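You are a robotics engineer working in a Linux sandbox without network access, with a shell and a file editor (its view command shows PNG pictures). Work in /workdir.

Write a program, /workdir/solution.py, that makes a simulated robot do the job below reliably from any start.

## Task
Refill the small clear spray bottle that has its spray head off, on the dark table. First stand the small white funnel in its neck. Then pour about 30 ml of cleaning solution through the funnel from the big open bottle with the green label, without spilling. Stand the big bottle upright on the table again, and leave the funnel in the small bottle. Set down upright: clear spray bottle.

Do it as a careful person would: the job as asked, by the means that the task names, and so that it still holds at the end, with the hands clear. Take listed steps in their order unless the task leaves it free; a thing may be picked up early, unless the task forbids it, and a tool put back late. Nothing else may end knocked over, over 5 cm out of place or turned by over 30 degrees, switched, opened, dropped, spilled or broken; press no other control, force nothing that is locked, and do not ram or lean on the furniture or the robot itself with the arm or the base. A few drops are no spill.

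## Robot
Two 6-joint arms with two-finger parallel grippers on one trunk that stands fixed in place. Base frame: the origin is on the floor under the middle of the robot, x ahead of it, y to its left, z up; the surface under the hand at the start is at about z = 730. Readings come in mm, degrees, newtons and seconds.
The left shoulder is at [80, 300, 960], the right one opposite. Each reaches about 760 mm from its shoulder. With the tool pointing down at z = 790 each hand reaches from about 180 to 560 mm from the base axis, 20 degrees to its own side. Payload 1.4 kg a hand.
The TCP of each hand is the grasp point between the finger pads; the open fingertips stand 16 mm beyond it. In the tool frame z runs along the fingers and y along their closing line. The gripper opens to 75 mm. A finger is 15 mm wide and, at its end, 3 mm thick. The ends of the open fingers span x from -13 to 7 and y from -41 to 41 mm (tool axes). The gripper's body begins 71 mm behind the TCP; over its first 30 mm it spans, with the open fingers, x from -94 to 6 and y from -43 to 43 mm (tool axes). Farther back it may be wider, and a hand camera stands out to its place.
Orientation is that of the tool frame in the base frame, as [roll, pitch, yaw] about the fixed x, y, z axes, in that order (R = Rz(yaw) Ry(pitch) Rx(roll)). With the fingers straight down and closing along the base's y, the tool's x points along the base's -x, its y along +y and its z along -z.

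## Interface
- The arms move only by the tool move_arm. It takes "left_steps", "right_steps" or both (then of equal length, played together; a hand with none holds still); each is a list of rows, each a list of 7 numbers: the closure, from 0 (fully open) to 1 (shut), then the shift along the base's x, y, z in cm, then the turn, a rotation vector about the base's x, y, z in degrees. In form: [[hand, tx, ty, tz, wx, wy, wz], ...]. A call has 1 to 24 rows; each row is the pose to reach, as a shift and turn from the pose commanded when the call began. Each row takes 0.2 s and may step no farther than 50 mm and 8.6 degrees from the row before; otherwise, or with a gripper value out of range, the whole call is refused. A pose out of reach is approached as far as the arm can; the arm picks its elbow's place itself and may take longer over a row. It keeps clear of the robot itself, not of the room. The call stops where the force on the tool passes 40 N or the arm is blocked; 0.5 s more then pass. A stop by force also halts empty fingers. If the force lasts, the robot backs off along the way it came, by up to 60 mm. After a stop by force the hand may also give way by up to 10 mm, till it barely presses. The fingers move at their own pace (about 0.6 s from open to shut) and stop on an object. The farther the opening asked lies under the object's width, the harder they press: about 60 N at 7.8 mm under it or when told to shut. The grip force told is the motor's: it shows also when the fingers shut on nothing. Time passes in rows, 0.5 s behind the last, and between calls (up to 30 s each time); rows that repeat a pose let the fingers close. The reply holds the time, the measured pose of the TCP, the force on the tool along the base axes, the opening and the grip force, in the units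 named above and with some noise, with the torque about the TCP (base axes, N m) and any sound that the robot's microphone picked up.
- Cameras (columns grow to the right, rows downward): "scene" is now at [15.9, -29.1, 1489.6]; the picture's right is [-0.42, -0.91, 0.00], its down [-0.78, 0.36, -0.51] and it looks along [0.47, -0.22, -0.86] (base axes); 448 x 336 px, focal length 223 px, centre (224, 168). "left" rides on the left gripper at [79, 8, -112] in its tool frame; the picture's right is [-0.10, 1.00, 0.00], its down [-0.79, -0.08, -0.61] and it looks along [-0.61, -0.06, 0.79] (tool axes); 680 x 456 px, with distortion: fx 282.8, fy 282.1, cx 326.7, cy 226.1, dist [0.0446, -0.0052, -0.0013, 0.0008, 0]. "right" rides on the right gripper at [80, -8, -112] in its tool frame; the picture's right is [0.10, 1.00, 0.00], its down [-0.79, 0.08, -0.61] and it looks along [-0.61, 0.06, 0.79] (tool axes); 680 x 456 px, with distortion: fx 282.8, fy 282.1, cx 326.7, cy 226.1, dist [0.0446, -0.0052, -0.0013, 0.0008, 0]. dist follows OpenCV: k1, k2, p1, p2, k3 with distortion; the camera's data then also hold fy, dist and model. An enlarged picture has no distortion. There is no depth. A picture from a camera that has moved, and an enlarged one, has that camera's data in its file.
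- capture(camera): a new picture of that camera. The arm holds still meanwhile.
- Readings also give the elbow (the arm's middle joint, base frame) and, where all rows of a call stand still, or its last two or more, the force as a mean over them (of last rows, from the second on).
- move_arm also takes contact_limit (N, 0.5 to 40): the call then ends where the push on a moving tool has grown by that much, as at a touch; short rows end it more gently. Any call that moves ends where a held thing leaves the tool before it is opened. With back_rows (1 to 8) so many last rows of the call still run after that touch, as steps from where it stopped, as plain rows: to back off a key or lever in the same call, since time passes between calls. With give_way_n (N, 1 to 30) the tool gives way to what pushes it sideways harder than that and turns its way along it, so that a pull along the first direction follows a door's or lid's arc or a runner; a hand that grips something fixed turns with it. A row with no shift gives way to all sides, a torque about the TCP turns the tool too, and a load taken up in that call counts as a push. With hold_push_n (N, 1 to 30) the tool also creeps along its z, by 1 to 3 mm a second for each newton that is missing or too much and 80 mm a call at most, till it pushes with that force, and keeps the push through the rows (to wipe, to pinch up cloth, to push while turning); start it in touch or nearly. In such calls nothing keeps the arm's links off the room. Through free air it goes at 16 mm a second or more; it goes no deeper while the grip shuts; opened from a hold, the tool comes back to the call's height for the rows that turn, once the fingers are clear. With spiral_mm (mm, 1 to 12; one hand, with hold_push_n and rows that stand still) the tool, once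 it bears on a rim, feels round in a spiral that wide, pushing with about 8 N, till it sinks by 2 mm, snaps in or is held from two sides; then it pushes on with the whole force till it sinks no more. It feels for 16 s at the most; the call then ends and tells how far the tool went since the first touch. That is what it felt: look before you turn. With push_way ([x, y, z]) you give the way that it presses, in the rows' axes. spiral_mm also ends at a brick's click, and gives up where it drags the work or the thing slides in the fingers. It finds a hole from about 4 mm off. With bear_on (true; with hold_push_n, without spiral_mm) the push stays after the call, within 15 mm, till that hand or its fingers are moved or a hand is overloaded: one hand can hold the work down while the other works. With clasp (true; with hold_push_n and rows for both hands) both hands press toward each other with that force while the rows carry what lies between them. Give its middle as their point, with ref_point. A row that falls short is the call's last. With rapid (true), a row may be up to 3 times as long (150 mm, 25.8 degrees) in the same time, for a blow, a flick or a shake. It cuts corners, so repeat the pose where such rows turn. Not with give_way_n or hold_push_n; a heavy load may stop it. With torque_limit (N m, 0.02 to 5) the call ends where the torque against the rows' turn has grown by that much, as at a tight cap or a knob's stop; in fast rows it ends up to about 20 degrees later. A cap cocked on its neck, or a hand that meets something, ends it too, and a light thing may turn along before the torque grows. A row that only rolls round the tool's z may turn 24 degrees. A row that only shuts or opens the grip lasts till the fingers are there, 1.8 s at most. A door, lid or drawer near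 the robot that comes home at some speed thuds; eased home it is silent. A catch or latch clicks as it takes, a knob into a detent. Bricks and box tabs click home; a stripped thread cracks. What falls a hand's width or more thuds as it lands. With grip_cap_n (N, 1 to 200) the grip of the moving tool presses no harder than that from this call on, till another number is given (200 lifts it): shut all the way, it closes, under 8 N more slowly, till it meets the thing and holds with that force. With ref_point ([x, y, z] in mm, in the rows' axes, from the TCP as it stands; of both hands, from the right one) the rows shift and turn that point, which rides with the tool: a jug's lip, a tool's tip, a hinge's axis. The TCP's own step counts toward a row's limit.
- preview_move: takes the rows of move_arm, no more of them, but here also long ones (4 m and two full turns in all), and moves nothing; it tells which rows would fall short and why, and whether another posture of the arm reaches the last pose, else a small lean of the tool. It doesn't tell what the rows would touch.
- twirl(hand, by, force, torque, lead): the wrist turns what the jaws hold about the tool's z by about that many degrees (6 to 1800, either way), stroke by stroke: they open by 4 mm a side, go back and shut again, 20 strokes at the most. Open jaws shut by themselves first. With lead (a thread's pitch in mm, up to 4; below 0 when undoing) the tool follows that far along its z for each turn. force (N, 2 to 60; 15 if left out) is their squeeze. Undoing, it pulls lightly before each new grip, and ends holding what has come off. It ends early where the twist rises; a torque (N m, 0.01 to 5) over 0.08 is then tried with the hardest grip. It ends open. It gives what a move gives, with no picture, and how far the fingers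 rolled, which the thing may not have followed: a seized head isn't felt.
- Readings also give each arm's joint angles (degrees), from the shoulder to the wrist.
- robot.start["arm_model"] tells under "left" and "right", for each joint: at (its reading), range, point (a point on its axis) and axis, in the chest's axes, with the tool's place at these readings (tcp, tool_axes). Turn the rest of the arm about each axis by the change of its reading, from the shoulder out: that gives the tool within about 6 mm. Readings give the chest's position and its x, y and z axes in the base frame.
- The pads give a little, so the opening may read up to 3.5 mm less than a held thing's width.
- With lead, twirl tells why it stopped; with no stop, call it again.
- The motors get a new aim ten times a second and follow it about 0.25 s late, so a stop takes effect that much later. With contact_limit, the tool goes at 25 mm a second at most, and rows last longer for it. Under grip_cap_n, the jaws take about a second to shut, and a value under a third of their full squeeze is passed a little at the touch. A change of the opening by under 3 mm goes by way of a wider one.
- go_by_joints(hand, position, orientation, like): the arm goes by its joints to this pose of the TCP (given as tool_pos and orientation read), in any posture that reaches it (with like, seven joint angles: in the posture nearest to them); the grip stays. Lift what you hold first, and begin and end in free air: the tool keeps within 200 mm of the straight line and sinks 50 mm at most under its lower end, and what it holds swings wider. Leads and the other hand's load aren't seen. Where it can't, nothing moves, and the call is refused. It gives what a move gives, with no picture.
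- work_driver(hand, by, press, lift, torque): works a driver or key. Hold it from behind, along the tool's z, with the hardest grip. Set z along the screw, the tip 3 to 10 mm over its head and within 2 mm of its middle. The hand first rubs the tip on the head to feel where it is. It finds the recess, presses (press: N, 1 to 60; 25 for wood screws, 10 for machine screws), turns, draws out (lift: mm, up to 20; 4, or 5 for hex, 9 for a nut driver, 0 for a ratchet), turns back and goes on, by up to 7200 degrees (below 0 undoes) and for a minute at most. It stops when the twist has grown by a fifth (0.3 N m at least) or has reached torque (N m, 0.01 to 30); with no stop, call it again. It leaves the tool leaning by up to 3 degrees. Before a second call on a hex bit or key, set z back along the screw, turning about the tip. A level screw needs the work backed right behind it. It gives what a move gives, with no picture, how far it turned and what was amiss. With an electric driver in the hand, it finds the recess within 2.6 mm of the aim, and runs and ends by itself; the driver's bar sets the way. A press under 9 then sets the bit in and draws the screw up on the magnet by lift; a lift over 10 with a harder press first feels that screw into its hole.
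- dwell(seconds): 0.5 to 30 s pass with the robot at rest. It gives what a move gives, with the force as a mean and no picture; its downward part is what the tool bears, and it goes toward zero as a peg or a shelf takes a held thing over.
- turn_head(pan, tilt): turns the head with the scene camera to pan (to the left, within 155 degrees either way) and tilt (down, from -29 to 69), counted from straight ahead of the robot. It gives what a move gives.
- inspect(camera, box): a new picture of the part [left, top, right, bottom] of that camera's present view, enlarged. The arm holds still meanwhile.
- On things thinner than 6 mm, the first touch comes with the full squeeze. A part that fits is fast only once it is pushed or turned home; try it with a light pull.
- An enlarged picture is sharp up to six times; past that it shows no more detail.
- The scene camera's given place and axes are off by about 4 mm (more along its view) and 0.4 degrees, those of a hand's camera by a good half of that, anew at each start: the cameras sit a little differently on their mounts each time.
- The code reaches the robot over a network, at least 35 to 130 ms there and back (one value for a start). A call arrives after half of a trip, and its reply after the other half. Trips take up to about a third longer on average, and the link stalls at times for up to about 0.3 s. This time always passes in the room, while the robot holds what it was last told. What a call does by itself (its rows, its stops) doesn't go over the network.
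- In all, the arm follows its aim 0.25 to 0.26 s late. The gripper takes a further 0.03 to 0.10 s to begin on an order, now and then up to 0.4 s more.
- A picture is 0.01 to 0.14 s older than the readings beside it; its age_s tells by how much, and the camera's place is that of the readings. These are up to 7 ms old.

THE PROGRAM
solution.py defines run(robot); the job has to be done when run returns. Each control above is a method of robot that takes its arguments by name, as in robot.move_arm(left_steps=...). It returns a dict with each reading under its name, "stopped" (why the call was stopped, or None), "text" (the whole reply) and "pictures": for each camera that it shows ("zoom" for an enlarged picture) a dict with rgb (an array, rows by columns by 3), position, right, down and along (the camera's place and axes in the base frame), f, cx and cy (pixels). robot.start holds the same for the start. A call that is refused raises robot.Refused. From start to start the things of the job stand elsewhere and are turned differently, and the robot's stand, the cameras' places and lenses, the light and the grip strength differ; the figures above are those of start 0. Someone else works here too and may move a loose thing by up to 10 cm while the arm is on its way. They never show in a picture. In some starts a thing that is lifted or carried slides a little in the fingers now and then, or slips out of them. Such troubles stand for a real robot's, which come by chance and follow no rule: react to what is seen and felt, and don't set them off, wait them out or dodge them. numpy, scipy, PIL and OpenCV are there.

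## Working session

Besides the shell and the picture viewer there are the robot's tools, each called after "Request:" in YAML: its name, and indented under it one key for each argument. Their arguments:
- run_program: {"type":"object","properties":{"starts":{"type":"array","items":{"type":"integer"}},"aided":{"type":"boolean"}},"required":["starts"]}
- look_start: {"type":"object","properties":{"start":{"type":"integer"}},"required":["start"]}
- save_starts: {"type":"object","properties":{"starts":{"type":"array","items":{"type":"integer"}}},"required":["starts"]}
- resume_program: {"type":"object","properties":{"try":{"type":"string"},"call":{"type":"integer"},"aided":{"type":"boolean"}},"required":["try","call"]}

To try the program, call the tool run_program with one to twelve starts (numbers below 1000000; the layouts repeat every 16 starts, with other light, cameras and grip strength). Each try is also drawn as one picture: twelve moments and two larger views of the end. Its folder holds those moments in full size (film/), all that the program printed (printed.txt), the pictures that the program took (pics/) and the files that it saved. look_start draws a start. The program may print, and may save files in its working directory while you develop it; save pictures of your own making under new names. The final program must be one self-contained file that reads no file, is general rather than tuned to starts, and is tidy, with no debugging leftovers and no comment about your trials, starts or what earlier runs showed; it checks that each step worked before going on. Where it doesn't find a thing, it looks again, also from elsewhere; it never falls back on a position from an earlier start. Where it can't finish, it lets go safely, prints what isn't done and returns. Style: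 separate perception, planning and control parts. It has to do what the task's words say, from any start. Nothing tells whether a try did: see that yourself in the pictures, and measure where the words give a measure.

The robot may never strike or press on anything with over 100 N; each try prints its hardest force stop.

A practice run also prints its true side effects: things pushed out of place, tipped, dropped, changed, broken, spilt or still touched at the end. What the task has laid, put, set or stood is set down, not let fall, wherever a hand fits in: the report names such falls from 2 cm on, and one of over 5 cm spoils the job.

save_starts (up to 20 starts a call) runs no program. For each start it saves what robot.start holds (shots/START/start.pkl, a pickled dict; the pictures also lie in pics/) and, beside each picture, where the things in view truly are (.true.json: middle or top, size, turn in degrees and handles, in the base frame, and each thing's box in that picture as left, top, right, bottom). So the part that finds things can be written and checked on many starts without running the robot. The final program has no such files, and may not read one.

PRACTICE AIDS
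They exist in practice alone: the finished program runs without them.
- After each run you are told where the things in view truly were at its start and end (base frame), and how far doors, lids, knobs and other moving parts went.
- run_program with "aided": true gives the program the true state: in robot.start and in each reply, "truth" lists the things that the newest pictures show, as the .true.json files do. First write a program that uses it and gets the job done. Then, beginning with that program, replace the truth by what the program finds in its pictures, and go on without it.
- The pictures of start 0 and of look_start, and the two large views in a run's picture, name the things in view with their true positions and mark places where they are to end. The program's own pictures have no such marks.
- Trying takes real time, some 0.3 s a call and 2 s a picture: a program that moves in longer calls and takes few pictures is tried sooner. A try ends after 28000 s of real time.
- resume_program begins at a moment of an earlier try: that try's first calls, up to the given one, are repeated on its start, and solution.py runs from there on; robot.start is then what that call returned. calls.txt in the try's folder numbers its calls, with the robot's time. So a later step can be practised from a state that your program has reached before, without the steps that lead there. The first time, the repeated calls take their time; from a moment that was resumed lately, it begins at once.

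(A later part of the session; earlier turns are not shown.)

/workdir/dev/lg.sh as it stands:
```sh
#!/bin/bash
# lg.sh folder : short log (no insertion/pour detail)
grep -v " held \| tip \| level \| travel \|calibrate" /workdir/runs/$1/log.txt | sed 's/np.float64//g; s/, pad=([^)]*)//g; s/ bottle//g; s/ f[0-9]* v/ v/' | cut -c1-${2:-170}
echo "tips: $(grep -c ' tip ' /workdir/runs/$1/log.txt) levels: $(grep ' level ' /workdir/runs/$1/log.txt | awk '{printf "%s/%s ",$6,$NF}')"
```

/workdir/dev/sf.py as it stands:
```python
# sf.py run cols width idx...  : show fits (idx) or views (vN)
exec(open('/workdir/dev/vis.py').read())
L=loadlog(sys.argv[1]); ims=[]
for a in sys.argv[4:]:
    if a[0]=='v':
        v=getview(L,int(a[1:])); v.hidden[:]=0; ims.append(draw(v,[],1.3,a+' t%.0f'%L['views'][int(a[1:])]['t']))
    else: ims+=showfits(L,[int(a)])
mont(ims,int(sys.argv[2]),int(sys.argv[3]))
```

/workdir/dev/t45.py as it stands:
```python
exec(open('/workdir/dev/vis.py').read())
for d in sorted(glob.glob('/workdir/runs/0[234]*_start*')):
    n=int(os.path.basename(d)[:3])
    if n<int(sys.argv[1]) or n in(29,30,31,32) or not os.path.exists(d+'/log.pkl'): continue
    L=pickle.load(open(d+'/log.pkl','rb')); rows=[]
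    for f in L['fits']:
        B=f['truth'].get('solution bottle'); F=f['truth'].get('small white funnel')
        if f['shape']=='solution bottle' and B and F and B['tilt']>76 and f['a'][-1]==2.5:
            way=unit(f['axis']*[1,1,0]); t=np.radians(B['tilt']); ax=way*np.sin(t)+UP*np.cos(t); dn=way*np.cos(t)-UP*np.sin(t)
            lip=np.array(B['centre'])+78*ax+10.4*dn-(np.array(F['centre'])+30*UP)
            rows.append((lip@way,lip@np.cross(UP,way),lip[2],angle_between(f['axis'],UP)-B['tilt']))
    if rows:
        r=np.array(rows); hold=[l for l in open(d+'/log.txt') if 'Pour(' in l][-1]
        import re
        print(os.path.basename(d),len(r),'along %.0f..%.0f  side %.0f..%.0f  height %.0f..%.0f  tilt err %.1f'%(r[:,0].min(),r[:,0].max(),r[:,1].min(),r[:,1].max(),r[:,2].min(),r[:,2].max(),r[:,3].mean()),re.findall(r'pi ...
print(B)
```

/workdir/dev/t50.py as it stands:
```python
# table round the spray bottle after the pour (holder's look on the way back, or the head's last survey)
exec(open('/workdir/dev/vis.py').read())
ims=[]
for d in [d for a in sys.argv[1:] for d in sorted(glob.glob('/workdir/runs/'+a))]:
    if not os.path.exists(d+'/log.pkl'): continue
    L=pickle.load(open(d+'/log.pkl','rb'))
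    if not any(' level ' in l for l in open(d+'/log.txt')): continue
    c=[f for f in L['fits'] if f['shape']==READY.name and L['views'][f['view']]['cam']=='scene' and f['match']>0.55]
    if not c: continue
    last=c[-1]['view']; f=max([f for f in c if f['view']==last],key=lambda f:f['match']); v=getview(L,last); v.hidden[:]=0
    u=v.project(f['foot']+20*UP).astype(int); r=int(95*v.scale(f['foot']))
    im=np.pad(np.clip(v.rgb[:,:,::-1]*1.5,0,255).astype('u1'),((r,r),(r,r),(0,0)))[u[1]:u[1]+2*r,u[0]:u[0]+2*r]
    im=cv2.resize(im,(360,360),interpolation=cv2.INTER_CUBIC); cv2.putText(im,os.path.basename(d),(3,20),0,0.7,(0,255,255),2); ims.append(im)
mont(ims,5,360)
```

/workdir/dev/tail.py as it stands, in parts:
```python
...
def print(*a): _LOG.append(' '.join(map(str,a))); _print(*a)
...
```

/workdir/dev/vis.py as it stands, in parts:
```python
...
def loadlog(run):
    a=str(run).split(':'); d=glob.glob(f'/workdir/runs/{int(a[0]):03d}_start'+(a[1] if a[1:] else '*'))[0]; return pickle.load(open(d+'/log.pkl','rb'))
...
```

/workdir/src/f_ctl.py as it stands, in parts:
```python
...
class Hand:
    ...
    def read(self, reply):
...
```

```bash
cd /workdir; for s in 138 139 143; do echo == $s; dev/lg.sh 039_start$s 190; done
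```

```text
== 138
  6.1 #10 v2 survey [('capped', [620.0, -167.0]), ('spray', [540.0, -238.0]), ('capped', [678.0, -158.0]), ('solution', [705.0, -264.0]), ('funnel', [532.0, 12.0])]
  6.1 #10 v2 plan ['right', '26 Grip(yaw=(30), pitch=62, height=57.0)', '28 0']
 28.5 #14 v4 sight right funnel [530.5  -8.2 728.8] [0.7 2.2] s1.00 m0.97 F[529, -3, 760] t0
 31.0 #16 v5 sight right funnel [531.9  -6.7 728.7] [0.7 2.4] s1.00 m0.96 F[529, -3, 760] t0
 32.7 #18 v6 sight right funnel [532.4  -5.2 729.4] [0.7 2.4] s1.00 m0.92 F[529, -3, 760] t0
 34.4 #20 v7 sight right funnel [531.9  -3.7 729.6] [0.6 2.3] s1.00 m0.84 F[529, -3, 760] t0
 40.4 #24 v8    go err [-0.8 -0.2 -7.5] [-0.3  0.5 -0. ]
 42.2 #25 v8    go err [-0.6 -1.7 -7.1] [-0.4  0.8  0.1]
 78.6 #63 v23 survey [('capped', [620.0, -166.0]), ('spray with the funnel', [540.0, -238.0]), ('capped', [678.0, -158.0]), ('solution', [705.0, -264.0])]
 78.6 #63 v23 plan ['right', '20 Grip(yaw=(20), pitch=25, height=78)', '26 Pour(yaw=(-45), skew=-28)', '23 (Pose(p=array([531.6,  20.7, 903.1]), R=array([[-0. ,  1. ,  0. ],\n       [ 0.6,  
106.2 #67 v25 sight left spray with the funnel [ 635.4 -265.5  720.7] [-4.2  1.5] s1.00 m0.79 (rigid 0.18 cone 0.68 body 0.79) S[537, -253, 777] t0
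113.3 #69 v26 sight right solution [ 698.8 -286.   717.6] [1.4 1.4] s1.00 m0.72 B[701, -279, 808] t0
116.9 #71 v27 sight right solution [ 702.5 -277.8  720. ] [2.8 1.3] s0.65 m0.76 B[701, -279, 808] t0
118.8 #73 v28 sight right solution [ 705.1 -276.   720.3] [1.9 0.6] s0.80 m0.70 B[701, -279, 808] t0
121.0 #75 v29 sight right solution [ 704.5 -274.9  721.9] [2.6 1. ] s0.88 m0.76 B[701, -279, 808] t0
122.9 #77 v30 sight right solution [ 704.7 -273.5  722.7] [2.8 0.9] s0.71 m0.86 B[701, -279, 808] t0
128.4 #81 v31    go err [ -1.9  -0.3 -12. ] [ 0.   0.9 -0.2]
150.5 #97 v39 rim [ 538.6 -253.9  853.6] [1.6 2.3] F[537, -253, 828] t1 centre-rim [-52.5  58.3  32.4]
Trouble: the spray with the funnel isn't where it was.
156.1 #102 v42 move origin 22 (array([0., 0., 0.]), 0)
196.3 #124 v46 survey [('capped', [620.0, -166.0]), ('capped', [678.0, -158.0]), ('spray with the funnel', [540.0, -238.0]), ('solution', [708.0, -263.0])]
196.3 #124 v46 plan ['right', '21 Grip(yaw=(20), pitch=25, height=78)', '26 Pour(yaw=(-75), skew=-28)', '25 (Pose(p=array([253.5, -82.7, 984.8]), R=array([[-0.6,  0.5,  0.6],\n       [ 0.4, 
222.8 #126 v47 sight left spray with the funnel [ 521.1 -282.2  749.2] [-0.5  2.2] s1.00 m0.79 (rigid 0.79 cone 0.62 body 0.68) S[537, -253, 777] t0
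228.3 #128 v48 sight right solution [ 701.6 -284.9  717.4] [1.4 1.3] s1.00 m0.75 B[703, -278, 808] t0
231.8 #130 v49 sight right solution [ 705.2 -276.6  720. ] [2.6 1.1] s0.62 m0.81 B[703, -278, 808] t0
233.8 #132 v50 sight right solution [ 707.1 -275.   720.4] [2.  0.5] s0.78 m0.73 B[703, -278, 808] t0
235.8 #134 v51 sight right solution [ 707.  -273.9  722.1] [2.7 0.9] s0.88 m0.76 B[703, -278, 808] t0
237.7 #136 v52 sight right solution [ 706.8 -272.6  722.9] [2.6 0.9] s0.67 m0.76 B[703, -278, 808] t0
271.8 #155 v59 rim [ 538.  -252.7  857.5] [1.5 2.3] F[537, -253, 828] t1 centre-rim [-21.7  79.5  27.6]
271.8 #156 v60 sight left spray with the funnel [ 521.3 -281.5  749.5] [-0.1  2. ] s1.00 m0.93 (rigid 0.93 cone 0.57 body 0.61) S[537, -253, 777] t0
304.9 #205 v91 move origin 23 (array([0., 0., 0.]), 0)
340.5 #226 v95 survey [('capped', [620.0, -167.0]), ('capped', [678.0, -158.0]), ('solution', [711.0, -263.0]), ('spray with the funnel', [539.0, -238.0])]
Done: the funnel stands in the spray, which holds about 31 ml.
tips: 13 levels: 0.0/t71 0.0/t73 0.0/t73 0.0/t74 0.0/t75 0.0/t76 0.0/t77 0.0/t78 -1.5/t79 5.25/t80 10.0/t81 16.25/t82 23.5/t82 29.5/t83 34.0/t74 
== 139
  6.5 #10 v2 survey [('solution', [754.0, -234.0]), ('spray', [564.0, -85.0]), ('capped', [626.0, -235.0]), ('capped', [685.0, -227.0]), ('funnel', [589.0, 34.0])]
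  6.5 #10 v2 plan ['right', '23 Grip(yaw=(30), pitch=48, height=57.0)', '28 30']
 28.9 #14 v4 sight right funnel [589.5  43.8 737.6] [-1.  -0.9] s1.00 m0.93 F[588, 36, 760] t0
 31.4 #16 v5 sight right funnel [589.   42.9 737.3] [-0.9 -0.8] s1.00 m0.93 F[588, 36, 760] t0
 33.2 #18 v6 sight right funnel [588.4  42.9 737.2] [-1.  -0.9] s1.00 m0.84 F[588, 36, 760] t0
 34.9 #20 v7 sight right funnel [589.5  40.2 737.3] [-1.1 -0.9] s1.00 m0.93 F[588, 36, 760] t0
 36.2 #22 v8 sight right funnel [590.4  39.6 738. ] [-1.3 -0.9] s1.00 m0.92 F[588, 36, 760] t0
 37.7 #24 v9 sight right funnel [590.3  39.5 738. ] [-1.3 -0.9] s1.00 m0.90 F[588, 36, 760] t0
 45.4 #29 v10    go err [-3.7 -1.9 -8.6] [-0.7  1.   0.1]
 82.2 #65 v24 survey [('solution', [754.0, -234.0]), ('capped', [626.0, -235.0]), ('spray with the funnel', [564.0, -85.0]), ('capped', [685.0, -227.0])]
 82.2 #65 v24 plan ['right', '2 Grip(yaw=(-20), pitch=25, height=100)', '12 Pour(yaw=(75), skew=45)', '31 (Pose(p=array([376.5,  92.5, 904. ]), R=array([[-0.5,  0.7,  0.5],\n       [ 0.5,  0
105.0 #67 v25 sight left spray with the funnel [558.  -76.4 698.6] [5.  0.1] s1.00 m0.85 (rigid 0.20 cone 0.85 body 0.84) S[564, -82, 777] t0
110.4 #69 v26 sight right solution [ 755.7 -225.9  736. ] [-0.3 -0.2] s0.78 m0.48 B[753, -231, 808] t0
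114.2 #71 v27 sight right solution [ 748.8 -231.9  737. ] [ 2.5 -0.6] s0.44 m0.63 B[753, -231, 808] t0
116.0 #73 v28 sight right solution [ 748.7 -231.6  737.4] [ 2.5 -0.5] s0.45 m0.73 B[753, -231, 808] t0
118.0 #75 v29 sight right solution [ 751.7 -231.3  737. ] [ 0.7 -0.2] s0.49 m0.54 B[753, -231, 808] t0
120.1 #77 v30 sight right solution [ 753.5 -232.9  736.5] [-0.7 -0.3] s0.45 m0.47 B[753, -231, 808] t0
122.0 #79 v31 sight right solution [ 753.4 -233.7  735.8] [-1.7  0.6] s0.31 m0.63 B[753, -231, 808] t0
123.7 #81 v32 sight right solution [ 751.1 -231.1  735.1] [-1.7  0.6] s0.26 m0.78 B[753, -231, 808] t0
125.1 #83 v33 sight right solution [ 750.3 -229.6  735.7] [-2.   0.5] s0.27 m0.69 B[753, -231, 808] t0
130.9 #87 v34    go err [ -4.9  -0.7 -17.6] [-0.5  1.6 -0.1]
149.3 #97 v38 rim [563.1 -78.7 862.9] [-0.4  0.2] F[564, -82, 828] t1 centre-rim [-23.6 -78.4  32.8]
149.3 #98 v39 sight left spray with the funnel [557.2 -75.8 697.1] [ 5.5 -0.3] s1.00 m0.89 (rigid 0.84 cone 0.89 body 0.85) S[564, -82, 777] t0
182.8 #147 v70 move origin -54 (array([  0., -70.,   0.]), 12)
222.5 #168 v74 survey [('capped', [626.0, -235.0]), ('capped', [685.0, -227.0]), ('solution', [754.0, -299.0]), ('spray with the funnel', [564.0, -85.0])]
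Done: the funnel stands in the spray, which holds about 31 ml.
tips: 12 levels: 0.0/t72 0.0/t72 0.0/t73 0.0/t75 0.0/t76 0.0/t77 0.0/t77 -0.75/t79 0.0/t80 5.0/t80 9.25/t81 16.0/t82 22.25/t82 31.0/t83 33.5/t75 
== 143
 10.0 #12 v2 survey [('solution', [744.0, -266.0]), ('capped', [586.0, -340.0]), ('spray', [411.0, -370.0]), ('capped', [642.0, -331.0]), ('funnel', [376.0, -215.0])]
 10.0 #12 v2 plan ['right', '27 Grip(yaw=(15), pitch=70, height=57.0)', '28 -15']
 31.4 #16 v4 sight right funnel [ 380.3 -195.4  735. ] [-1.4 -2.8] s1.00 m0.98 F[373, -209, 760] t0
Trouble: the funnel isn't where it was.
 41.1 #29 v8 survey [('solution', [744.0, -266.0]), ('funnel', [519.0, -190.0]), ('capped', [586.0, -340.0]), ('capped', [642.0, -331.0]), ('spray', [411.0, -370.0])]
 41.1 #29 v8 plan None
 41.1 #29 v8 plan ['right', '1 Grip(yaw=(10.252123098336426), pitch=110, height=57.0)', '15 (array([-1. , 29.5,  0. ]), (-60))']
 75.2 #31 v9 sight right funnel [ 519.8 -172.8  747.5] [-52.9 -10.3] s1.00 m1.00 F[487, -188, 746] t69
 77.3 #33 v10 sight right funnel [ 518.4 -173.3  746.5] [-53.4 -10.5] s1.00 m1.00 F[487, -188, 746] t69
 78.9 #35 v11 sight right funnel [ 517.3 -177.8  745.1] [-53.3  -9.6] s1.00 m0.95 F[487, -188, 746] t69
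 80.1 #37 v12 sight right funnel [ 519.6 -172.3  745.3] [-52.1 -14.4] s1.00 m0.87 F[487, -188, 746] t69
 82.0 #39 v13 sight right funnel [ 516.3 -179.1  745.1] [-53.2  -9.9] s1.00 m0.99 F[487, -188, 746] t69
 83.6 #41 v14 sight right funnel [ 516.3 -177.2  745.3] [-53.1  -9.6] s1.00 m1.00 F[487, -188, 746] t69
 84.9 #43 v15 sight right funnel [ 516.4 -177.1  745.1] [-53.2  -9.5] s1.00 m0.99 F[487, -188, 746] t69
 92.1 #48 v16 move origin 15 (array([-1. , 29.5,  0. ]), np.int64(-60))
113.0 #67 v20 survey [('solution', [744.0, -266.0]), ('capped', [586.0, -340.0]), ('funnel', [510.0, -185.0]), ('capped', [642.0, -331.0]), ('spray', [411.0, -370.0])]
113.0 #67 v20 plan ['right', '7 Grip(yaw=(132.51908707411144), pitch=55, height=57.0)', '28 -15']
147.1 #70 v21 sight right funnel [ 502.  -167.3  731.2] [-35.6  39.7] s1.00 m0.93 F[488, -158, 745] t70
149.2 #72 v22 sight right funnel [ 501.1 -172.5  731. ] [-35.4  39.9] s1.00 m0.95 F[488, -158, 745] t70
150.8 #74 v23 sight right funnel [ 500.7 -174.3  731.6] [-35.4  39.9] s1.00 m0.95 F[488, -158, 745] t70
152.3 #76 v24 sight right funnel [ 500.6 -175.1  731.9] [-35.5  39.9] s1.00 m0.94 F[488, -158, 745] t70
202.1 #122 v41 survey [('solution', [744.0, -266.0]), ('capped', [586.0, -340.0]), ('capped', [642.0, -331.0]), ('spray with the funnel', [411.0, -370.0])]
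202.1 #122 v41 plan ['right', '21 Grip(yaw=(-5), pitch=25, height=100)', '26 Pour(yaw=(-105), skew=-15)', '23 (Pose(p=array([ 336. , -121.5,  902.7]), R=array([[-0.2,  1. ,  0.2],\n       [ 
227.1 #124 v42 sight left spray with the funnel [ 415.7 -400.1  787.4] [-4.5  4.3] s1.00 m0.87 (rigid 0.87 cone 0.67 body 0.74) S[409, -364, 777] t0
232.5 #126 v43 sight right solution [ 749.8 -252.6  744.8] [-2.9 -2.9] s1.00 m0.76 B[740, -258, 808] t0
236.3 #128 v44 sight right solution [ 743.  -251.1  743.8] [ 0.8 -3.9] s0.51 m0.76 B[740, -258, 808] t0
238.0 #130 v45 sight right solution [ 742.8 -253.1  744.2] [ 0.7 -3.6] s0.67 m0.61 B[740, -258, 808] t0
240.0 #132 v46 sight right solution [ 743.  -254.8  743.7] [-0.9 -3.5] s0.70 m0.70 B[740, -258, 808] t0
241.7 #134 v47 sight right solution [ 745.3 -255.3  743.8] [-2.  -3.7] s0.61 m0.54 B[740, -258, 808] t0
243.2 #136 v48 sight right solution [ 745.6 -255.8  746. ] [-1.8 -3.9] s0.61 m0.54 B[740, -258, 808] t0
244.6 #138 v49 sight right solution [ 742.9 -256.9  745.6] [-0.6 -3.6] s0.70 m0.71 B[740, -258, 808] t0
246.1 #140 v50 sight right solution [ 742.6 -256.4  745.5] [-0.6 -3.5] s0.62 m0.79 B[740, -258, 808] t0
275.6 #157 v57 rim [ 411.6 -366.2  861.9] [-2.2 -0.9] F[409, -364, 828] t0 centre-rim [18.2 74.4 32.7]
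275.6 #158 v58 sight left spray with the funnel [ 416.1 -399.1  788.1] [-5.1  6.2] s0.87 m0.83 (rigid 0.83 cone 0.61 body 0.60) S[409, -364, 777] t0
307.7 #207 v89 move origin -10 (array([-40.,  -0.,   0.]), 0)
342.6 #227 v93 survey [('solution', [698.0, -267.0]), ('capped', [642.0, -331.0]), ('capped', [586.0, -340.0]), ('spray with the funnel', [411.0, -370.0])]
Done: the funnel stands in the spray, which holds about 27 ml.
tips: 14 levels: 0.0/t71 0.0/t71 0.0/t72 0.0/t74 0.0/t74 0.0/t76 0.0/t77 0.0/t78 0.0/t79 0.0/t80 6.25/t81 14.0/t82 18.0/t82 26.0/t82 29.75/t74 
```

```bash
cd /workdir && python3 dev/t50.py '039_start*' 2>&1 | tail -10; python3 dev/t45.py 39 2>&1 | tail -12
```

```text
{'name': 'solution bottle', 'centre': [694.0, -259.0, 808.0], 'size': [64.0, 64.0, 156.0], 'yaw': 42.0, 'tilt': 0, 'foot_top_z': [730.0, 885.0]}
```

```bash
cd /workdir && cat dev/t50.py; cat dev/t45.py; python3 dev/sf.py 39:138 2 640 v25 v40 v41 v47
```

```text
# table round the spray bottle after the pour (holder's look on the way back, or the head's last survey)
exec(open('/workdir/dev/vis.py').read())
ims=[]
for d in [d for a in sys.argv[1:] for d in sorted(glob.glob('/workdir/runs/'+a))]:
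    if not os.path.exists(d+'/log.pkl'): continue
    L=pickle.load(open(d+'/log.pkl','rb'))
    if not any(' level ' in l for l in open(d+'/log.txt')): continue
    c=[f for f in L['fits'] if f['shape']==READY.name and L['views'][f['view']]['cam']=='scene' and f['match']>0.55]
    if not c: continue
    last=c[-1]['view']; f=max([f for f in c if f['view']==last],key=lambda f:f['match']); v=getview(L,last); v.hidden[:]=0
    u=v.project(f['foot']+20*UP).astype(int); r=int(95*v.scale(f['foot']))
    im=np.pad(np.clip(v.rgb[:,:,::-1]*1.5,0,255).astype('u1'),((r,r),(r,r),(0,0)))[u[1]:u[1]+2*r,u[0]:u[0]+2*r]
    im=cv2.resize(im,(360,360),interpolation=cv2.INTER_CUBIC); cv2.putText(im,os.path.basename(d),(3,20),0,0.7,(0,255,255),2); ims.append(im)
mont(ims,5,360)
exec(open('/workdir/dev/vis.py').read())
for d in sorted(glob.glob('/workdir/runs/0[234]*_start*')):
    n=int(os.path.basename(d)[:3])
    if n<int(sys.argv[1]) or n in(29,30,31,32) or not os.path.exists(d+'/log.pkl'): continue
    L=pickle.load(open(d+'/log.pkl','rb')); rows=[]
    for f in L['fits']:
        B=f['truth'].get('solution bottle'); F=f['truth'].get('small white funnel')
        if f['shape']=='solution bottle' and B and F and B['tilt']>76 and f['a'][-1]==2.5:
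            way=unit(f['axis']*[1,1,0]); t=np.radians(B['tilt']); ax=way*np.sin(t)+UP*np.cos(t); dn=way*np.cos(t)-UP*np.sin(t)
            lip=np.array(B['centre'])+78*ax+10.4*dn-(np.array(F['centre'])+30*UP)
            rows.append((lip@way,lip@np.cross(UP,way),lip[2],angle_between(f['axis'],UP)-B['tilt']))
    if rows:
        r=np.array(rows); hold=[l for l in open(d+'/log.txt') if 'Pour(' in l][-1]
        import re
        print(os.path.basename(d),len(r),'along %.0f..%.0f  side %.0f..%.0f  height %.0f..%.0f  tilt err %.1f'%(r[:,0].min(),r[:,0].max(),r[:,1].min(),r[:,1].max(),r[:,2].min(),r[:,2].max(),r[:,3].mean()),re.findall(r'pitch=(\d+), height=(\d+)',hold),re.findall(r'skew=(-?\d+)',hold))
print(B)
```

```bash
cd /workdir && cat src/b_fit.py
```

```text
# ======================================================================================
# Perception
# ======================================================================================

class View:
    """An enlarged (and so undistorted) picture with its camera."""

    def __init__(self, picture):
        self.rgb = np.asarray(picture["rgb"], np.float32)
        self.size = self.rgb.shape[1::-1]
        axes = np.array([picture["right"], picture["down"], picture["along"]], float).T
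        self.frame = Pose(np.array(picture["position"], float), Rotation.from_matrix(axes).as_matrix())
        self.f = float(picture["f"])
        self.centre = np.array([picture["cx"], picture["cy"]], float) - 0.5
        self.hidden = np.zeros(self.rgb.shape[:2], np.uint8)
        self._tones = {}

    def project(self, points):
        local = self.frame.into(points)
        return self.centre + self.f * local[..., :2] / np.maximum(local[..., 2:], 1.0)

    def ray(self, pixels):
        flat = (np.asarray(pixels, float) - self.centre) / self.f
        return unit(np.concatenate([flat, np.ones_like(flat[..., :1])], -1) @ self.frame.R.T)

    def on_level(self, pixels, z):
        ray = self.ray(pixels)
        return self.frame.p + ray * ((z - self.frame.p[2]) / np.minimum(ray[..., 2:], -1e-3))

    def scale(self, point):
        """Pixels to the millimetre at a point."""
        return self.f / max(self.frame.into(point)[2], 1.0)

    def hide(self, points, margin=0.0):
        """Marks the hull of some points as covered by something else."""
        local = self.frame.into(points)
        points = points[local[:, 2] > 15]
        if len(points) > 2:
            hull = cv2.convexHull(np.clip(self.project(points), -2e4, 2e4).astype(np.int32))
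            cv2.fillConvexPoly(self.hidden, hull, 1)
            width = int(2 * margin * self.scale(points.mean(0)))
            if width > 0:
                cv2.polylines(self.hidden, [hull], True, 1, width)

    def hide_balls(self, centres, radii):
        for centre, radius in zip(centres, radii):
            way = centre - self.frame.p
            if self.frame.into(centre)[2] > radius + 15:
                self.hide(circle(centre, unit(way), radius, 16))

    def sees(self, pixels, border=2):
        inside = np.all((pixels >= border) & (pixels <= np.array(self.size) - 1 - border), -1)
        return inside & (sample(self.hidden, pixels, cv2.INTER_NEAREST) == 0)

    def tones(self, blur):
        """Log brightness and the green-to-red tint, in which the table is lowest."""
        if blur not in self._tones:
            logs = np.log(cv2.GaussianBlur(self.rgb, (0, 0), blur) + 12)
            self._tones[blur] = np.dstack([logs @ np.float32([0.25, 0.65, 0.1]), logs[..., 1] - logs[..., 0]])
        return self._tones[blur]


def joined(tiles, overview):
    """One view from rows of views that lie edge to edge, each brought to the overview's exposure."""
    def exposed(tile):
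        low, high = np.round(overview.project(tile.frame.p + tile.ray([(0, 0), tile.size]) * 1000)).astype(int).clip(0)
        return tile.rgb * np.median(overview.rgb[low[1]:high[1], low[0]:high[0]] + 1, (0, 1)) / np.median(tile.rgb + 1, (0, 1))

    view = tiles[0][0]
    view.rgb = np.vstack([np.hstack([exposed(tile) for tile in row]) for row in tiles]).astype(np.float32)
    view.size, view.hidden = view.rgb.shape[1::-1], np.zeros(view.rgb.shape[:2], np.uint8)
    return view


def sample(image, pixels, method=cv2.INTER_LINEAR):
    """Values of an image at an array of pixel places."""
    flat = np.asarray(pixels, np.float32).reshape(-1, 2)
    padded = np.pad(flat, ((0, 1024 - len(flat) % 1024), (0, 0))).reshape(-1, 1024, 2)
    values = cv2.remap(image, padded, None, method, borderMode=cv2.BORDER_REPLICATE)
    return values.reshape(-1, *image.shape[2:])[:len(flat)].reshape(np.shape(pixels)[:-1] + image.shape[2:])


def circle(centre, axis, radius, count):
    first, second = across(axis)
    angles = np.linspace(0, 2 * np.pi, count, endpoint=False)[:, None]
    return centre + radius * (np.cos(angles) * first + np.sin(angles) * second)


def bottle_profile(radius, heel, shoulder, neck_radius, neck_foot):
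    """(radius, height) along a bottle's body: round heel, straight wall, round shoulder."""
    angles = np.radians(np.linspace(0, 90, 9))
    foot = np.c_[radius - heel + heel * np.sin(angles), heel - heel * np.cos(angles)][::2]
    top = np.c_[neck_radius + (radius - neck_radius) * np.cos(angles), shoulder + (neck_foot - shoulder) * np.sin(angles)]
    return np.vstack([foot, top])


class Shape:
    """A round thing as convex parts from its foot up; seen from above, a part hides those below it.

    A part is a profile of (radius, height) and the rings that show on it.
    A ring with a radius below zero is lighter outside than inside. Edges below the lowest height are left out.
    """

    def __init__(self, name, *parts, lowest=-1.0):
        self.name, self.lowest = name, lowest
        self.parts = [(np.array(profile, float), rings) for profile, rings in parts]
        self.profile = np.vstack([profile for profile, _ in self.parts])
        self.radius, self.height = self.profile.max(0)

    def surface(self, place, profile=None, count=12):
        profile = self.profile if profile is None else np.asarray(profile, float)
        spokes = circle(0, place.axis, 1, count)
        return (place.foot + profile[:, None, :1] * spokes + profile[:, None, 1:] * place.axis).reshape(-1, 3)

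    def loop(self, view, place, profile):
        """The closed border of a convex piece in a view, as points and as pixels."""
        points = self.surface(place, profile, 72)
        pixels = view.project(points)
        hull = cv2.convexHull(pixels.astype(np.float32), returnPoints=False)[:, 0]
        return points[np.r_[hull, hull[0]]], pixels[np.r_[hull, hull[0]]]

    def outline(self, view, place, count=160):
        """Points of the edges that the thing shows in a view, with their outward normals there."""
        borders = [self.loop(view, place, profile) for profile, _ in self.parts]
        loops = [(index, None, *border) for index, border in enumerate(borders)]
        loops += [(index, ring, *self.loop(view, place, [ring])) for index, (_, rings) in enumerate(self.parts) for ring in rings]
        step = sum(np.linalg.norm(np.diff(loop[3], axis=0), axis=1).sum() for loop in loops) / count
        margin = 0.5 * view.scale(place.foot)
        all_points, all_normals = [], []
        for index, ring, points, pixels in loops:
            sides = np.diff(pixels, axis=0)
            run = np.r_[0, np.cumsum(np.linalg.norm(sides, axis=1))]
            marks = np.arange(0, run[-1], max(step, 1e-3))
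            side = np.searchsorted(run, marks, "right") - 1
            part = ((marks - run[side]) / np.maximum(run[side + 1] - run[side], 1e-9))[:, None]
            spots = points[side] * (1 - part) + points[side + 1] * part
            normals = unit(sides[side][:, ::-1] * [1, -1]) * (np.sign(ring[0]) if ring else 1)
            keep = np.abs(depth_inside(borders[index][1], view.project(spots))) > (margin if ring else -1)
            keep &= (spots - place.foot) @ place.axis > self.lowest
            for _, border in borders[index + 1:]:
                keep &= depth_inside(border, view.project(spots)) < -margin
            all_points.append(spots[keep])
            all_normals.append(normals[keep])
        return np.vstack(all_points), np.vstack(all_normals)

    def hide(self, view, place, margin=1.0):
        for profile, _ in self.parts:
            view.hide(self.surface(place, profile, 24), margin)


def hide_nearer(view, things, place):
    """Marks as covered those of some (shape, place) that are nearer to the camera than a place."""
    for shape, other in things:
        if np.linalg.norm(other.foot - view.frame.p) < np.linalg.norm(place.foot - view.frame.p):
            shape.hide(view, other, 2.0)


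def depth_inside(border, points):
    """How far flat points lie inside a closed convex border (below zero outside)."""
    normals = unit(np.diff(border, axis=0)[:, ::-1] * [1, -1])
    return np.min(np.sum(border[:-1] * normals, 1) - points @ normals.T, axis=-1)


SEAT = 68.0  # height of the funnel's tip in the spray bottle
SMALL_BODY = (bottle_profile(19.15, 5, 68, 8.7, 80), [(18.2, 1.2), (-14.9, 1.0)])
CONE = np.array([(5.8, 24), (25.7, 53.2), (26.15, 60)])

FUNNEL = Shape("funnel", ([(5.2, 0), (5.8, 24)], []), (CONE, [(26.3, 60)]))
SMALL = Shape("spray bottle", SMALL_BODY, ([(9.9, 80.7), (9.1, 91.5), (8.7, 94)], []))
READY = Shape("spray bottle with the funnel", SMALL_BODY, (CONE + [0, SEAT], [(26.3, 60 + SEAT)]))
READY_BOTTLE, READY_FUNNEL = Shape("bottle's body", READY.parts[0]), Shape("funnel's cone", READY.parts[1])
FILLED_BOTTLE = Shape("filled bottle's body", (SMALL_BODY[0], []))  # liquid hides the rings of the foot
BIG = Shape("solution bottle", (bottle_profile(32, 5.7, 118.2, 10.5, 139.5), []), ([(11.9, 140.5), (11, 153), (10.35, 155.5)], []))
BIG_SIDES = Shape("solution bottle's sides", *BIG.parts, lowest=5.0)  # the foot is easily taken for the liquid's edge
LABEL = (15.5, 66.5)  # between these heights the solution bottle is green
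CAPPED = Shape("capped bottle", (bottle_profile(16, 3, 69, 8.5, 78), [(15, 1.5)]), ([(10.5, 80), (10.5, 93), (5.5, 113)], []))


class Fingertips:
    """The outer edges of both fingers as the hand's own camera sees them, to be fitted like a shape."""

    name, height = "fingertips", 0.0
    EDGE = [(1.7, 16.0), (2.7, 14.6), (3.5, 11.8), (5.0, 3.2), (7.4, -10.0)]

    def __init__(self, tool, opening):
        edge = np.array(self.EDGE)
        marks = np.interp(np.arange(30), [0, 4, 8, 18, 29], np.arange(5))
        y, z = (np.interp(marks, np.arange(5), column) for column in edge.T)
        self.points = np.vstack([tool.out(np.c_[np.full(30, 5.0), side * (opening / 2 + y), z]) for side in (-1, 1)])
        self.place = Place(self.points.mean(0), UP)

    def outline(self, view, place, count=None):
        points = self.points + place.foot - self.place.foot
        edges = view.project(points).reshape(2, -1, 2)
        normals = unit(np.gradient(edges, axis=1)[..., ::-1] * [1, -1])
        inward = np.sign(np.sum(normals[:, -1] * (edges[::-1, -1] - edges[:, -1]), 1))
        return points, (normals * inward[:, None, None]).reshape(-1, 2)


def edge_strength(tones, slope, blur):
    """How much a change of tones, per pixel outward, looks like a thing's border: 0 to 1.

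    The things are lighter than the table and darker than the walls.
    """
    bright, tint = -slope[..., 0] * blur, -slope[..., 1] * blur
    step = np.maximum(bright, -bright * np.clip(2 * tones[..., 0] - 8.9, 0.5, 1.2)) + 1.5 * np.clip(tint, -0.005, 0.03)
    step = np.maximum(step, 0)
    return step ** 2 / (step ** 2 + 0.045 ** 2), step


EDGE_WAYS = np.array([heading(yaw)[:2] for yaw in range(0, 360, 20)], np.float32)
UNSEEN = 0.3


def edge_maps(view, shrink, spread):
    """For each way that a border may face, how much each pixel of a shrunk view looks like one."""
    tones = cv2.resize(view.tones(0.8 / shrink), None, fx=shrink, fy=shrink, interpolation=cv2.INTER_AREA)
    slopes = np.stack(np.gradient(tones, axis=(1, 0)), -1)
    free = cv2.resize(view.hidden, tones.shape[1::-1], interpolation=cv2.INTER_NEAREST) == 0
    maps = [cv2.dilate(edge_strength(tones, slopes @ way, 1.0)[0], np.ones((spread, spread))) for way in EDGE_WAYS]
    return np.where(free, maps, np.float32(UNSEEN))


def search(view, shape, guess, reach, distances=(1.0,)):
    """Slides a thing's outline over a view, up to reach from a guess. Returns a place for each distance, the best first."""
    middle = guess.at(shape.height / 2)
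    shrink = min(1.0, 1.1 / view.scale(middle))
    span = int(reach * view.scale(middle) * shrink) + 1
    maps = np.pad(edge_maps(view, shrink, 2), ((0, 0), (2 * span,) * 2, (2 * span,) * 2), constant_values=UNSEEN)
    found = []
    for distance in distances:
        place = Place(guess.foot + (distance - 1) * (middle - view.frame.p), guess.axis)
        points, normals = shape.outline(view, place, 110)
        pixels = np.round((view.project(points) + 0.5) * shrink).astype(int) + span
        total = np.zeros((2 * span + 1, 2 * span + 1), np.float32)
        for (u, v), way in zip(pixels, np.argmax(normals @ EDGE_WAYS.T, 1)):
            window = maps[way, max(v, 0):v + 2 * span + 1, max(u, 0):u + 2 * span + 1]
            total += window if window.shape == total.shape and min(u, v) >= 0 else UNSEEN
        v, u = np.unravel_index(np.argmax(total), total.shape)
        shift = np.array([u - span, v - span, 0]) / shrink / view.scale(place.at(shape.height / 2))
        found.append((total[v, u] / len(points), Place(place.foot + view.frame.R @ shift, guess.axis)))
    return [place for _, place in sorted(found, key=lambda pair: -pair[0])]


@dataclass
class Sighting:
    """A fitted place, the share of the outline in sight and the share of that found as edges."""
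    place: Place
    seen: float
    match: float

    @property
    def good(self):
        return self.seen > 0.25 and self.match > 0.5

    def will_do(self, shape):
        """Good enough for a thing whose place is nearly known; the solution bottle's clear top hardly shows."""
        return self.seen > 0.25 and self.match > (0.38 if shape is BIG else 0.5)

    @property
    def weight(self):
        """The match, marked down where much is hidden."""
        return self.match * min(self.seen + 0.3, 1)


def locate(view, shape, guess, reach, lean=4.0):
    """Finds a thing that lies within reach of a guess and leans from it by about so much at most."""
    count = int(reach / np.linalg.norm(guess.at(shape.height / 2) - view.frame.p) / 0.035)
    first, *others = search(view, shape, guess, reach, 1 + 0.03 * np.arange(-count, count + 1))
    sightings = []
    for start, loose in ((first, 2.0), (first, 5.0), (guess, 4.0), *((other, 4.0) for other in others)):
        if len(sightings) < 3 or max(sighting.match for sighting in sightings) < 0.75:
            sightings.append(fit(view, shape, start, guess, max(reach / 2, 5), lean, loose))
    return judged(view, shape, max(sightings, key=lambda sighting: sighting.match))


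def fit_apart(view, ready):
    """Sightings of the spray bottle and of the funnel, which may lean in its neck, from their common place."""
    hidden, view.hidden = view.hidden, view.hidden.copy()
    funnel = fit(view, READY_FUNNEL, ready, ready, 3, 5, loose=3.0)
    READY_FUNNEL.hide(view, funnel.place)
    bottle = fit(view, READY_BOTTLE, ready, ready, 3, 2, loose=1.5)
    if bottle.match < 0.75:
        bottle = fit(view, FILLED_BOTTLE, ready, ready, 3, 2, loose=1.5)
    view.hidden = hidden
    return bottle, funnel


def label_slide(view, place):
    """How far along its axis the solution bottle's green label shows from where a place has it."""
    heights = np.arange(LABEL[0] - 30, LABEL[1] + 30, 0.5)
    near = unit(np.cross(np.cross(place.axis, view.frame.p - place.foot), place.axis))
    spokes = turn(np.arange(-66, 67, 2)[:, None] * place.axis) @ near
    pixels = view.project(place.foot + BIG.radius * spokes + heights[:, None, None] * place.axis)
    tint, seen = view.tones(0.8)[..., 1], view.sees(pixels)
    green = seen & (sample(tint, pixels) > np.percentile(tint[::8, ::8], 40) + 0.16)
    columns = green.mean(0) > 0.08
    if columns.sum() < 3:
        return 0.0
    votes = np.minimum(green[:, columns].sum(1), 2) - 0.7 * (seen[:, columns].mean(1) > 0.7)
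    slides = np.arange(-30, 30.1, 0.5)
    return slides[np.argmax(np.convolve(votes, np.ones(int(2 * np.ptp(LABEL))), "valid") - 0.04 * np.abs(slides))]


def fit_held(view, shape, guess, shift_sd, tilt_sd, loose):
    """A sighting of a thing in the fingers. There the solution bottle's ends hardly show, but its label does."""
    if shape is not BIG:
        return fit(view, shape, guess, guess, shift_sd, tilt_sd, loose)
    for _ in range(2):
        sighting = fit(view, BIG_SIDES, guess, guess, shift_sd, tilt_sd, loose)
        slide = label_slide(view, sighting.place)
        guess = Place(sighting.place.at(slide), sighting.place.axis)
        if abs(slide) < 3:
            break
    return replace(sighting, place=guess)


def likeliest_hold(sightings, before, pads):
    """The best of some sightings of a held thing, which turns between the pads sooner than it shifts across them."""
    def score(sighting):
        shift = sighting.place.at((pads - before.foot) @ before.axis) - before.foot
        in_sight = min(sighting.seen / max(sightings[0].seen, 1e-3), 1)
        return sighting.match * in_sight - 0.025 * np.linalg.norm(np.cross(shift, before.axis))

    return max(sightings, key=score)


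def judged(view, shape, sighting):
    """A sighting whose match allows for a funnel that leans in the neck."""
    if shape is not READY:
        return sighting
    return replace(sighting, match=max(sighting.match, np.mean([part.match for part in fit_apart(view, sighting.place)])))


def fit(view, shape, start, prior, shift_sd, tilt_sd, loose=2.5):
    """Moves a thing's outline from start onto the edges of a view, held weakly to a prior place."""
    place = start
    stiffness = 1 / np.r_[np.broadcast_to(shift_sd, 3), np.radians([tilt_sd] * 3)] ** 2
    scale = view.scale(start.at(shape.height / 2))
    seen = match = 0.0
    for width in np.r_[np.geomspace(max(loose * scale, 1.5), 1.0, 9), 0.8, 0.8]:
        points, normals = shape.outline(view, place)
        pixels = view.project(points)
        keep = view.sees(pixels)
        seen = keep.mean()
        if keep.sum() < 15:
            return Sighting(place, seen, 0.0)
        points, normals, pixels = points[keep], normals[keep], pixels[keep]
        offsets, strength = edges_along(view, pixels, normals, width)
        likely = strength * np.exp(-0.5 * (offsets / width) ** 2)
        chosen = np.argmax(likely, 1)[:, None]
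        miss = np.take_along_axis(offsets, chosen, 1)[:, 0]
        weight = np.take_along_axis(likely, chosen, 1)[:, 0]
        match = float(np.mean(np.max(np.minimum(2 * strength, 1) * (np.abs(offsets) < max(1.0, 0.35 * scale)), 1)))
        local = view.frame.into(points)
        pull = np.c_[normals, -np.sum(normals * local[:, :2], 1) / local[:, 2]] * (view.f / local[:, 2:])
        pull = pull @ view.frame.R.T
        middle = place.at(shape.height / 2)
        jacobian = np.c_[pull, np.cross(points - middle, pull)]
        weight = weight / (1.5 * width) ** 2
        back = np.r_[prior.at(shape.height / 2) - middle, np.cross(place.axis, prior.axis)]
        step = np.linalg.solve((jacobian.T * weight) @ jacobian + np.diag(stiffness),
                               jacobian.T @ (weight * miss) + stiffness * back)
        axis = turn(np.degrees(step[3:])) @ place.axis
        place = Place(middle + step[:3] - axis * shape.height / 2, axis)
    return Sighting(place, float(seen), match)


def edges_along(view, pixels, normals, width):
    """Edges on lines through pixels along normals: their offsets and strengths (0 between edges)."""
    blur = 0.8 if width < 3 else 1.6
    steps = np.arange(-np.ceil(2.5 * width) - 2, np.ceil(2.5 * width) + 3)
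    sideways = normals[:, ::-1] * [1, -1]
    lines = pixels[:, None] + steps[:, None] * normals[:, None]
    tones = sum(sample(view.tones(blur), lines + side * sideways[:, None]) for side in (-1.5, 0, 1.5)) / 3
    strength, step = edge_strength(tones, np.gradient(tones, axis=1), blur + 0.4)
    step = step * np.exp(tones[..., 0])
    before, here, after = step[:, :-2], step[:, 1:-1], step[:, 2:]
    peak = (here >= before) & (here > after) & view.sees(lines[:, 1:-1], 0)
    offsets = steps[1:-1] + np.clip(0.5 * (before - after) / np.minimum(before - 2 * here + after, -1e-9), -0.5, 0.5)
    return offsets, strength[:, 1:-1] * peak
```

View /workdir/dev/m.png

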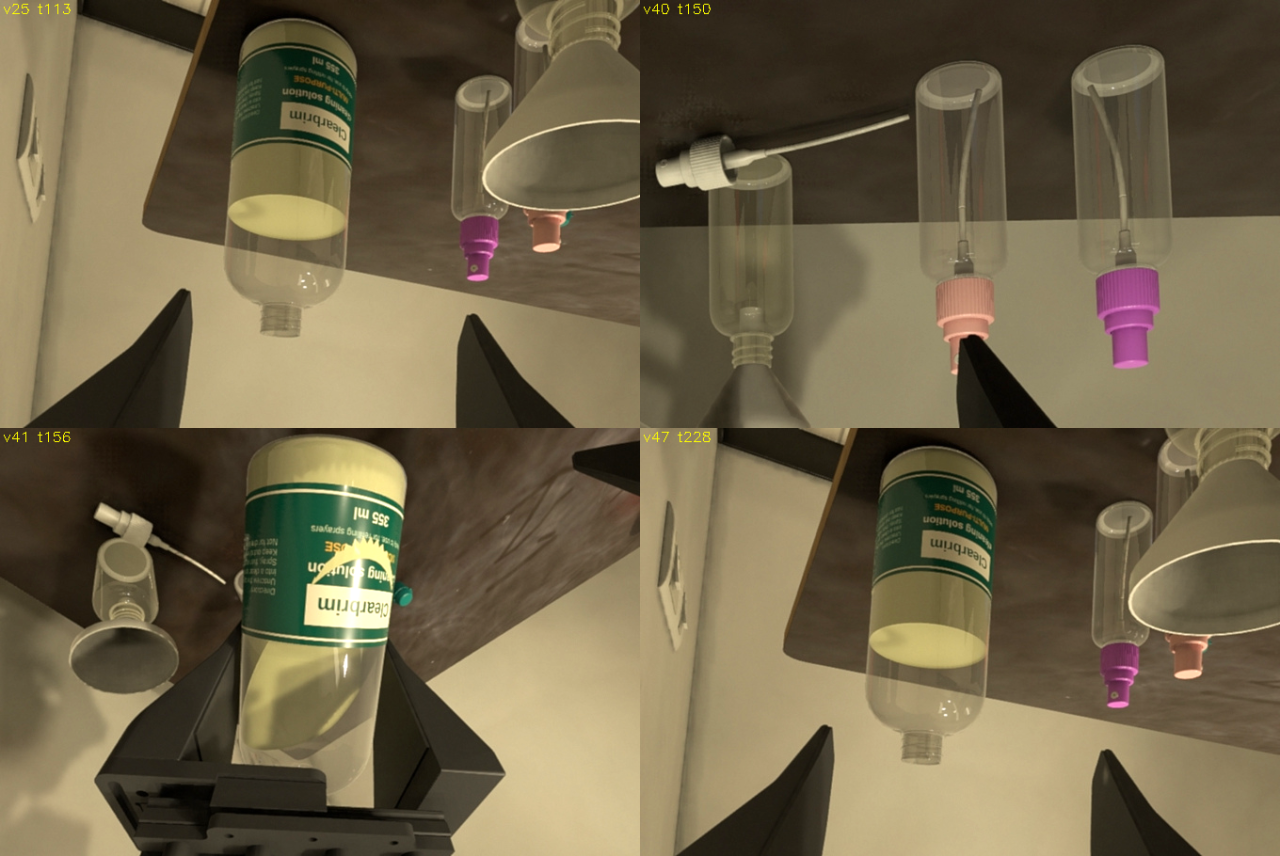

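```bash
cd /workdir && python3 - <<'EOF'
exec(open('/workdir/dev/vis.py').read())
L=loadlog('39:138')
for i,f in enumerate(L['fits']):
    if f['view'] in (23,24,39,40): print(i,f['view'],f['shape'],f['foot'],np.degrees(f['axis'][:2]),'s%.2f m%.2f'%(f['seen'],f['match']),f['a'],f['k'])
EOF
```

```text
154 23 spray bottle with the funnel [ 536.89 -251.95  744.84] [-1.56 -0.38] s1.00 m0.34 (np.float64(33.70705385565567), 4.0, 2.0) {}
155 23 spray bottle with the funnel [ 536.95 -254.18  744.61] [-1.69 -0.38] s1.00 m0.31 (np.float64(33.70705385565567), 4.0, 5.0) {}
156 23 spray bottle with the funnel [ 534.92 -239.64  727.21] [ 1.68 -2.05] s1.00 m0.12 (np.float64(33.70705385565567), 4.0, 4.0) {}
157 23 spray bottle with the funnel [ 536.98 -253.9   744.65] [-1.69 -0.3 ] s1.00 m0.32 (np.float64(33.70705385565567), 4.0, 4.0) {}
158 23 spray bottle with the funnel [ 535.22 -291.71  741.04] [-2.63  0.71] s1.00 m0.34 (np.float64(33.70705385565567), 4.0, 4.0) {}
159 23 spray bottle with the funnel [ 527.2  -251.18  749.03] [ 0.85 -2.04] s1.00 m0.27 (np.float64(33.70705385565567), 4.0, 4.0) {}
160 23 spray bottle with the funnel [ 538.19 -278.97  744.35] [-3.82  1.76] s1.00 m0.40 (np.float64(33.70705385565567), 4.0, 4.0) {}
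161 23 spray bottle with the funnel [ 536.36 -245.23  745.54] [-1.06 -0.34] s1.00 m0.29 (np.float64(33.70705385565567), 4.0, 4.0) {}
162 23 spray bottle with the funnel [ 536.15 -235.44  761.95] [-1.07  1.58] s1.00 m0.28 (np.float64(33.70705385565567), 4.0, 4.0) {}
163 23 spray bottle with the funnel [ 535.76 -223.75  767.44] [-2.    3.43] s1.00 m0.18 (np.float64(33.70705385565567), 4.0, 4.0) {}
164 23 spray bottle with the funnel [ 519.65 -213.76  769.78] [1.4  1.15] s1.00 m0.22 (np.float64(33.70705385565567), 4.0, 4.0) {}
165 23 funnel's cone [ 538.93 -282.28  743.41] [-3.97  2.34] s1.00 m0.42 (3, 5) {'loose': 3.0}
166 23 bottle's body [ 538.15 -278.59  744.73] [-3.9   2.65] s1.00 m0.45 (3, 2) {'loose': 1.5}
167 23 filled bottle's body [ 537.96 -274.86  745.52] [-3.96  0.45] s1.00 m0.41 (3, 2) {'loose': 1.5}
168 24 spray bottle with the funnel [ 625.8  -233.34  736.15] [-0.06  1.14] s0.89 m0.27 (np.float64(43.70705385565567), 4.0, 2.0) {}
169 24 spray bottle with the funnel [ 625.76 -232.3   736.56] [-0.52  0.39] s0.88 m0.30 (np.float64(43.70705385565567), 4.0, 5.0) {}
170 24 spray bottle with the funnel [ 535.78 -246.52  727.83] [ 0.68 -2.45] s1.00 m0.15 (np.float64(43.70705385565567), 4.0, 4.0) {}
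171 24 spray bottle with the funnel [ 625.79 -232.37  736.53] [-0.57  0.43] s0.88 m0.29 (np.float64(43.70705385565567), 4.0, 4.0) {}
172 24 spray bottle with the funnel [ 623.4  -223.18  740.98] [1.2  0.67] s0.88 m0.29 (np.float64(43.70705385565567), 4.0, 4.0) {}
173 24 spray bottle with the funnel [ 635.27 -264.96  720.92] [-4.18  1.23] s0.91 m0.51 (np.float64(43.70705385565567), 4.0, 4.0) {}
174 24 spray bottle with the funnel [ 635.36 -265.46  720.69] [-4.2   1.54] s0.91 m0.51 (np.float64(43.70705385565567), 4.0, 4.0) {}
175 24 spray bottle with the funnel [ 623.58 -219.13  742.52] [ 0.45 -0.74] s0.87 m0.28 (np.float64(43.70705385565567), 4.0, 4.0) {}
176 24 spray bottle with the funnel [ 635.32 -265.36  720.73] [-4.18  1.59] s0.91 m0.50 (np.float64(43.70705385565567), 4.0, 4.0) {}
177 24 spray bottle with the funnel [ 624.42 -218.83  742.63] [-0.37 -0.51] s0.87 m0.30 (np.float64(43.70705385565567), 4.0, 4.0) {}
178 24 spray bottle with the funnel [ 640.61 -287.86  710.4 ] [-4.1   5.91] s0.96 m0.40 (np.float64(43.70705385565567), 4.0, 4.0) {}
179 24 spray bottle with the funnel [ 636.51 -270.51  718.43] [-4.58  3.41] s0.93 m0.51 (np.float64(43.70705385565567), 4.0, 4.0) {}
180 24 spray bottle with the funnel [ 640.45 -287.21  710.7 ] [-4.1   5.87] s0.96 m0.41 (np.float64(43.70705385565567), 4.0, 4.0) {}
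181 24 spray bottle with the funnel [ 624.56 -212.04  747.03] [-3.02  3.35] s0.87 m0.32 (np.float64(43.70705385565567), 4.0, 4.0) {}
182 24 spray bottle with the funnel [ 620.33 -198.57  753.32] [-1.86  1.7 ] s0.85 m0.25 (np.float64(43.70705385565567), 4.0, 4.0) {}
183 24 funnel's cone [ 637.89 -269.16  721.62] [-5.91  4.62] s0.76 m0.18 (3, 5) {'loose': 3.0}
184 24 bottle's body [ 635.07 -264.8   721.15] [-4.01  1.9 ] s1.00 m0.68 (3, 2) {'loose': 1.5}
185 24 filled bottle's body [ 634.84 -263.75  721.39] [-3.8   0.93] s1.00 m0.79 (3, 2) {'loose': 1.5}
256 39 spray bottle with the funnel [ 635.75 -265.09  720.52] [-4.04  2.02] s0.92 m0.48 (5.0, 4.0, 2.0) {}
257 39 spray bottle with the funnel [ 635.75 -265.07  720.54] [-4.05  2.03] s0.92 m0.47 (5.0, 4.0, 5.0) {}
258 39 spray bottle with the funnel [ 635.75 -265.07  720.54] [-4.05  2.04] s0.92 m0.47 (5.0, 4.0, 4.0) {}
259 39 funnel's cone [ 638.05 -267.69  721.47] [-5.79  4.03] s0.78 m0.10 (3, 5) {'loose': 3.0}
260 39 bottle's body [ 636.05 -266.46  719.97] [-4.15  2.65] s1.00 m0.67 (3, 2) {'loose': 1.5}
261 39 filled bottle's body [ 636.01 -266.32  719.84] [-4.05  2.26] s1.00 m0.77 (3, 2) {'loose': 1.5}
262 40 spray bottle with the funnel [ 635.65 -264.57  720.84] [-4.07  2.16] s0.92 m0.49 (15.0, 4.0, 2.0) {}
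263 40 spray bottle with the funnel [ 635.65 -264.53  720.86] [-4.07  2.16] s0.92 m0.49 (15.0, 4.0, 5.0) {}
264 40 spray bottle with the funnel [ 635.65 -264.54  720.85] [-4.07  2.16] s0.92 m0.49 (15.0, 4.0, 4.0) {}
265 40 spray bottle with the funnel [ 635.65 -264.57  720.84] [-4.07  2.16] s0.92 m0.49 (15.0, 4.0, 4.0) {}
266 40 spray bottle with the funnel [ 635.65 -264.53  720.86] [-4.07  2.16] s0.92 m0.49 (15.0, 4.0, 4.0) {}
267 40 funnel's cone [ 637.9  -268.26  722.08] [-5.46  5.26] s0.78 m0.11 (3, 5) {'loose': 3.0}
268 40 bottle's body [ 635.94 -265.85  720.29] [-4.15  2.54] s1.00 m0.68 (3, 2) {'loose': 1.5}
269 40 filled bottle's body [ 635.95 -265.92  720.13] [-4.13  2.59] s1.00 m0.76 (3, 2) {'loose': 1.5}
```

```bash
cd /workdir && python3 dev/sf.py 39:138 2 680 v23 160 v24 173
```

```text
(no output)
```

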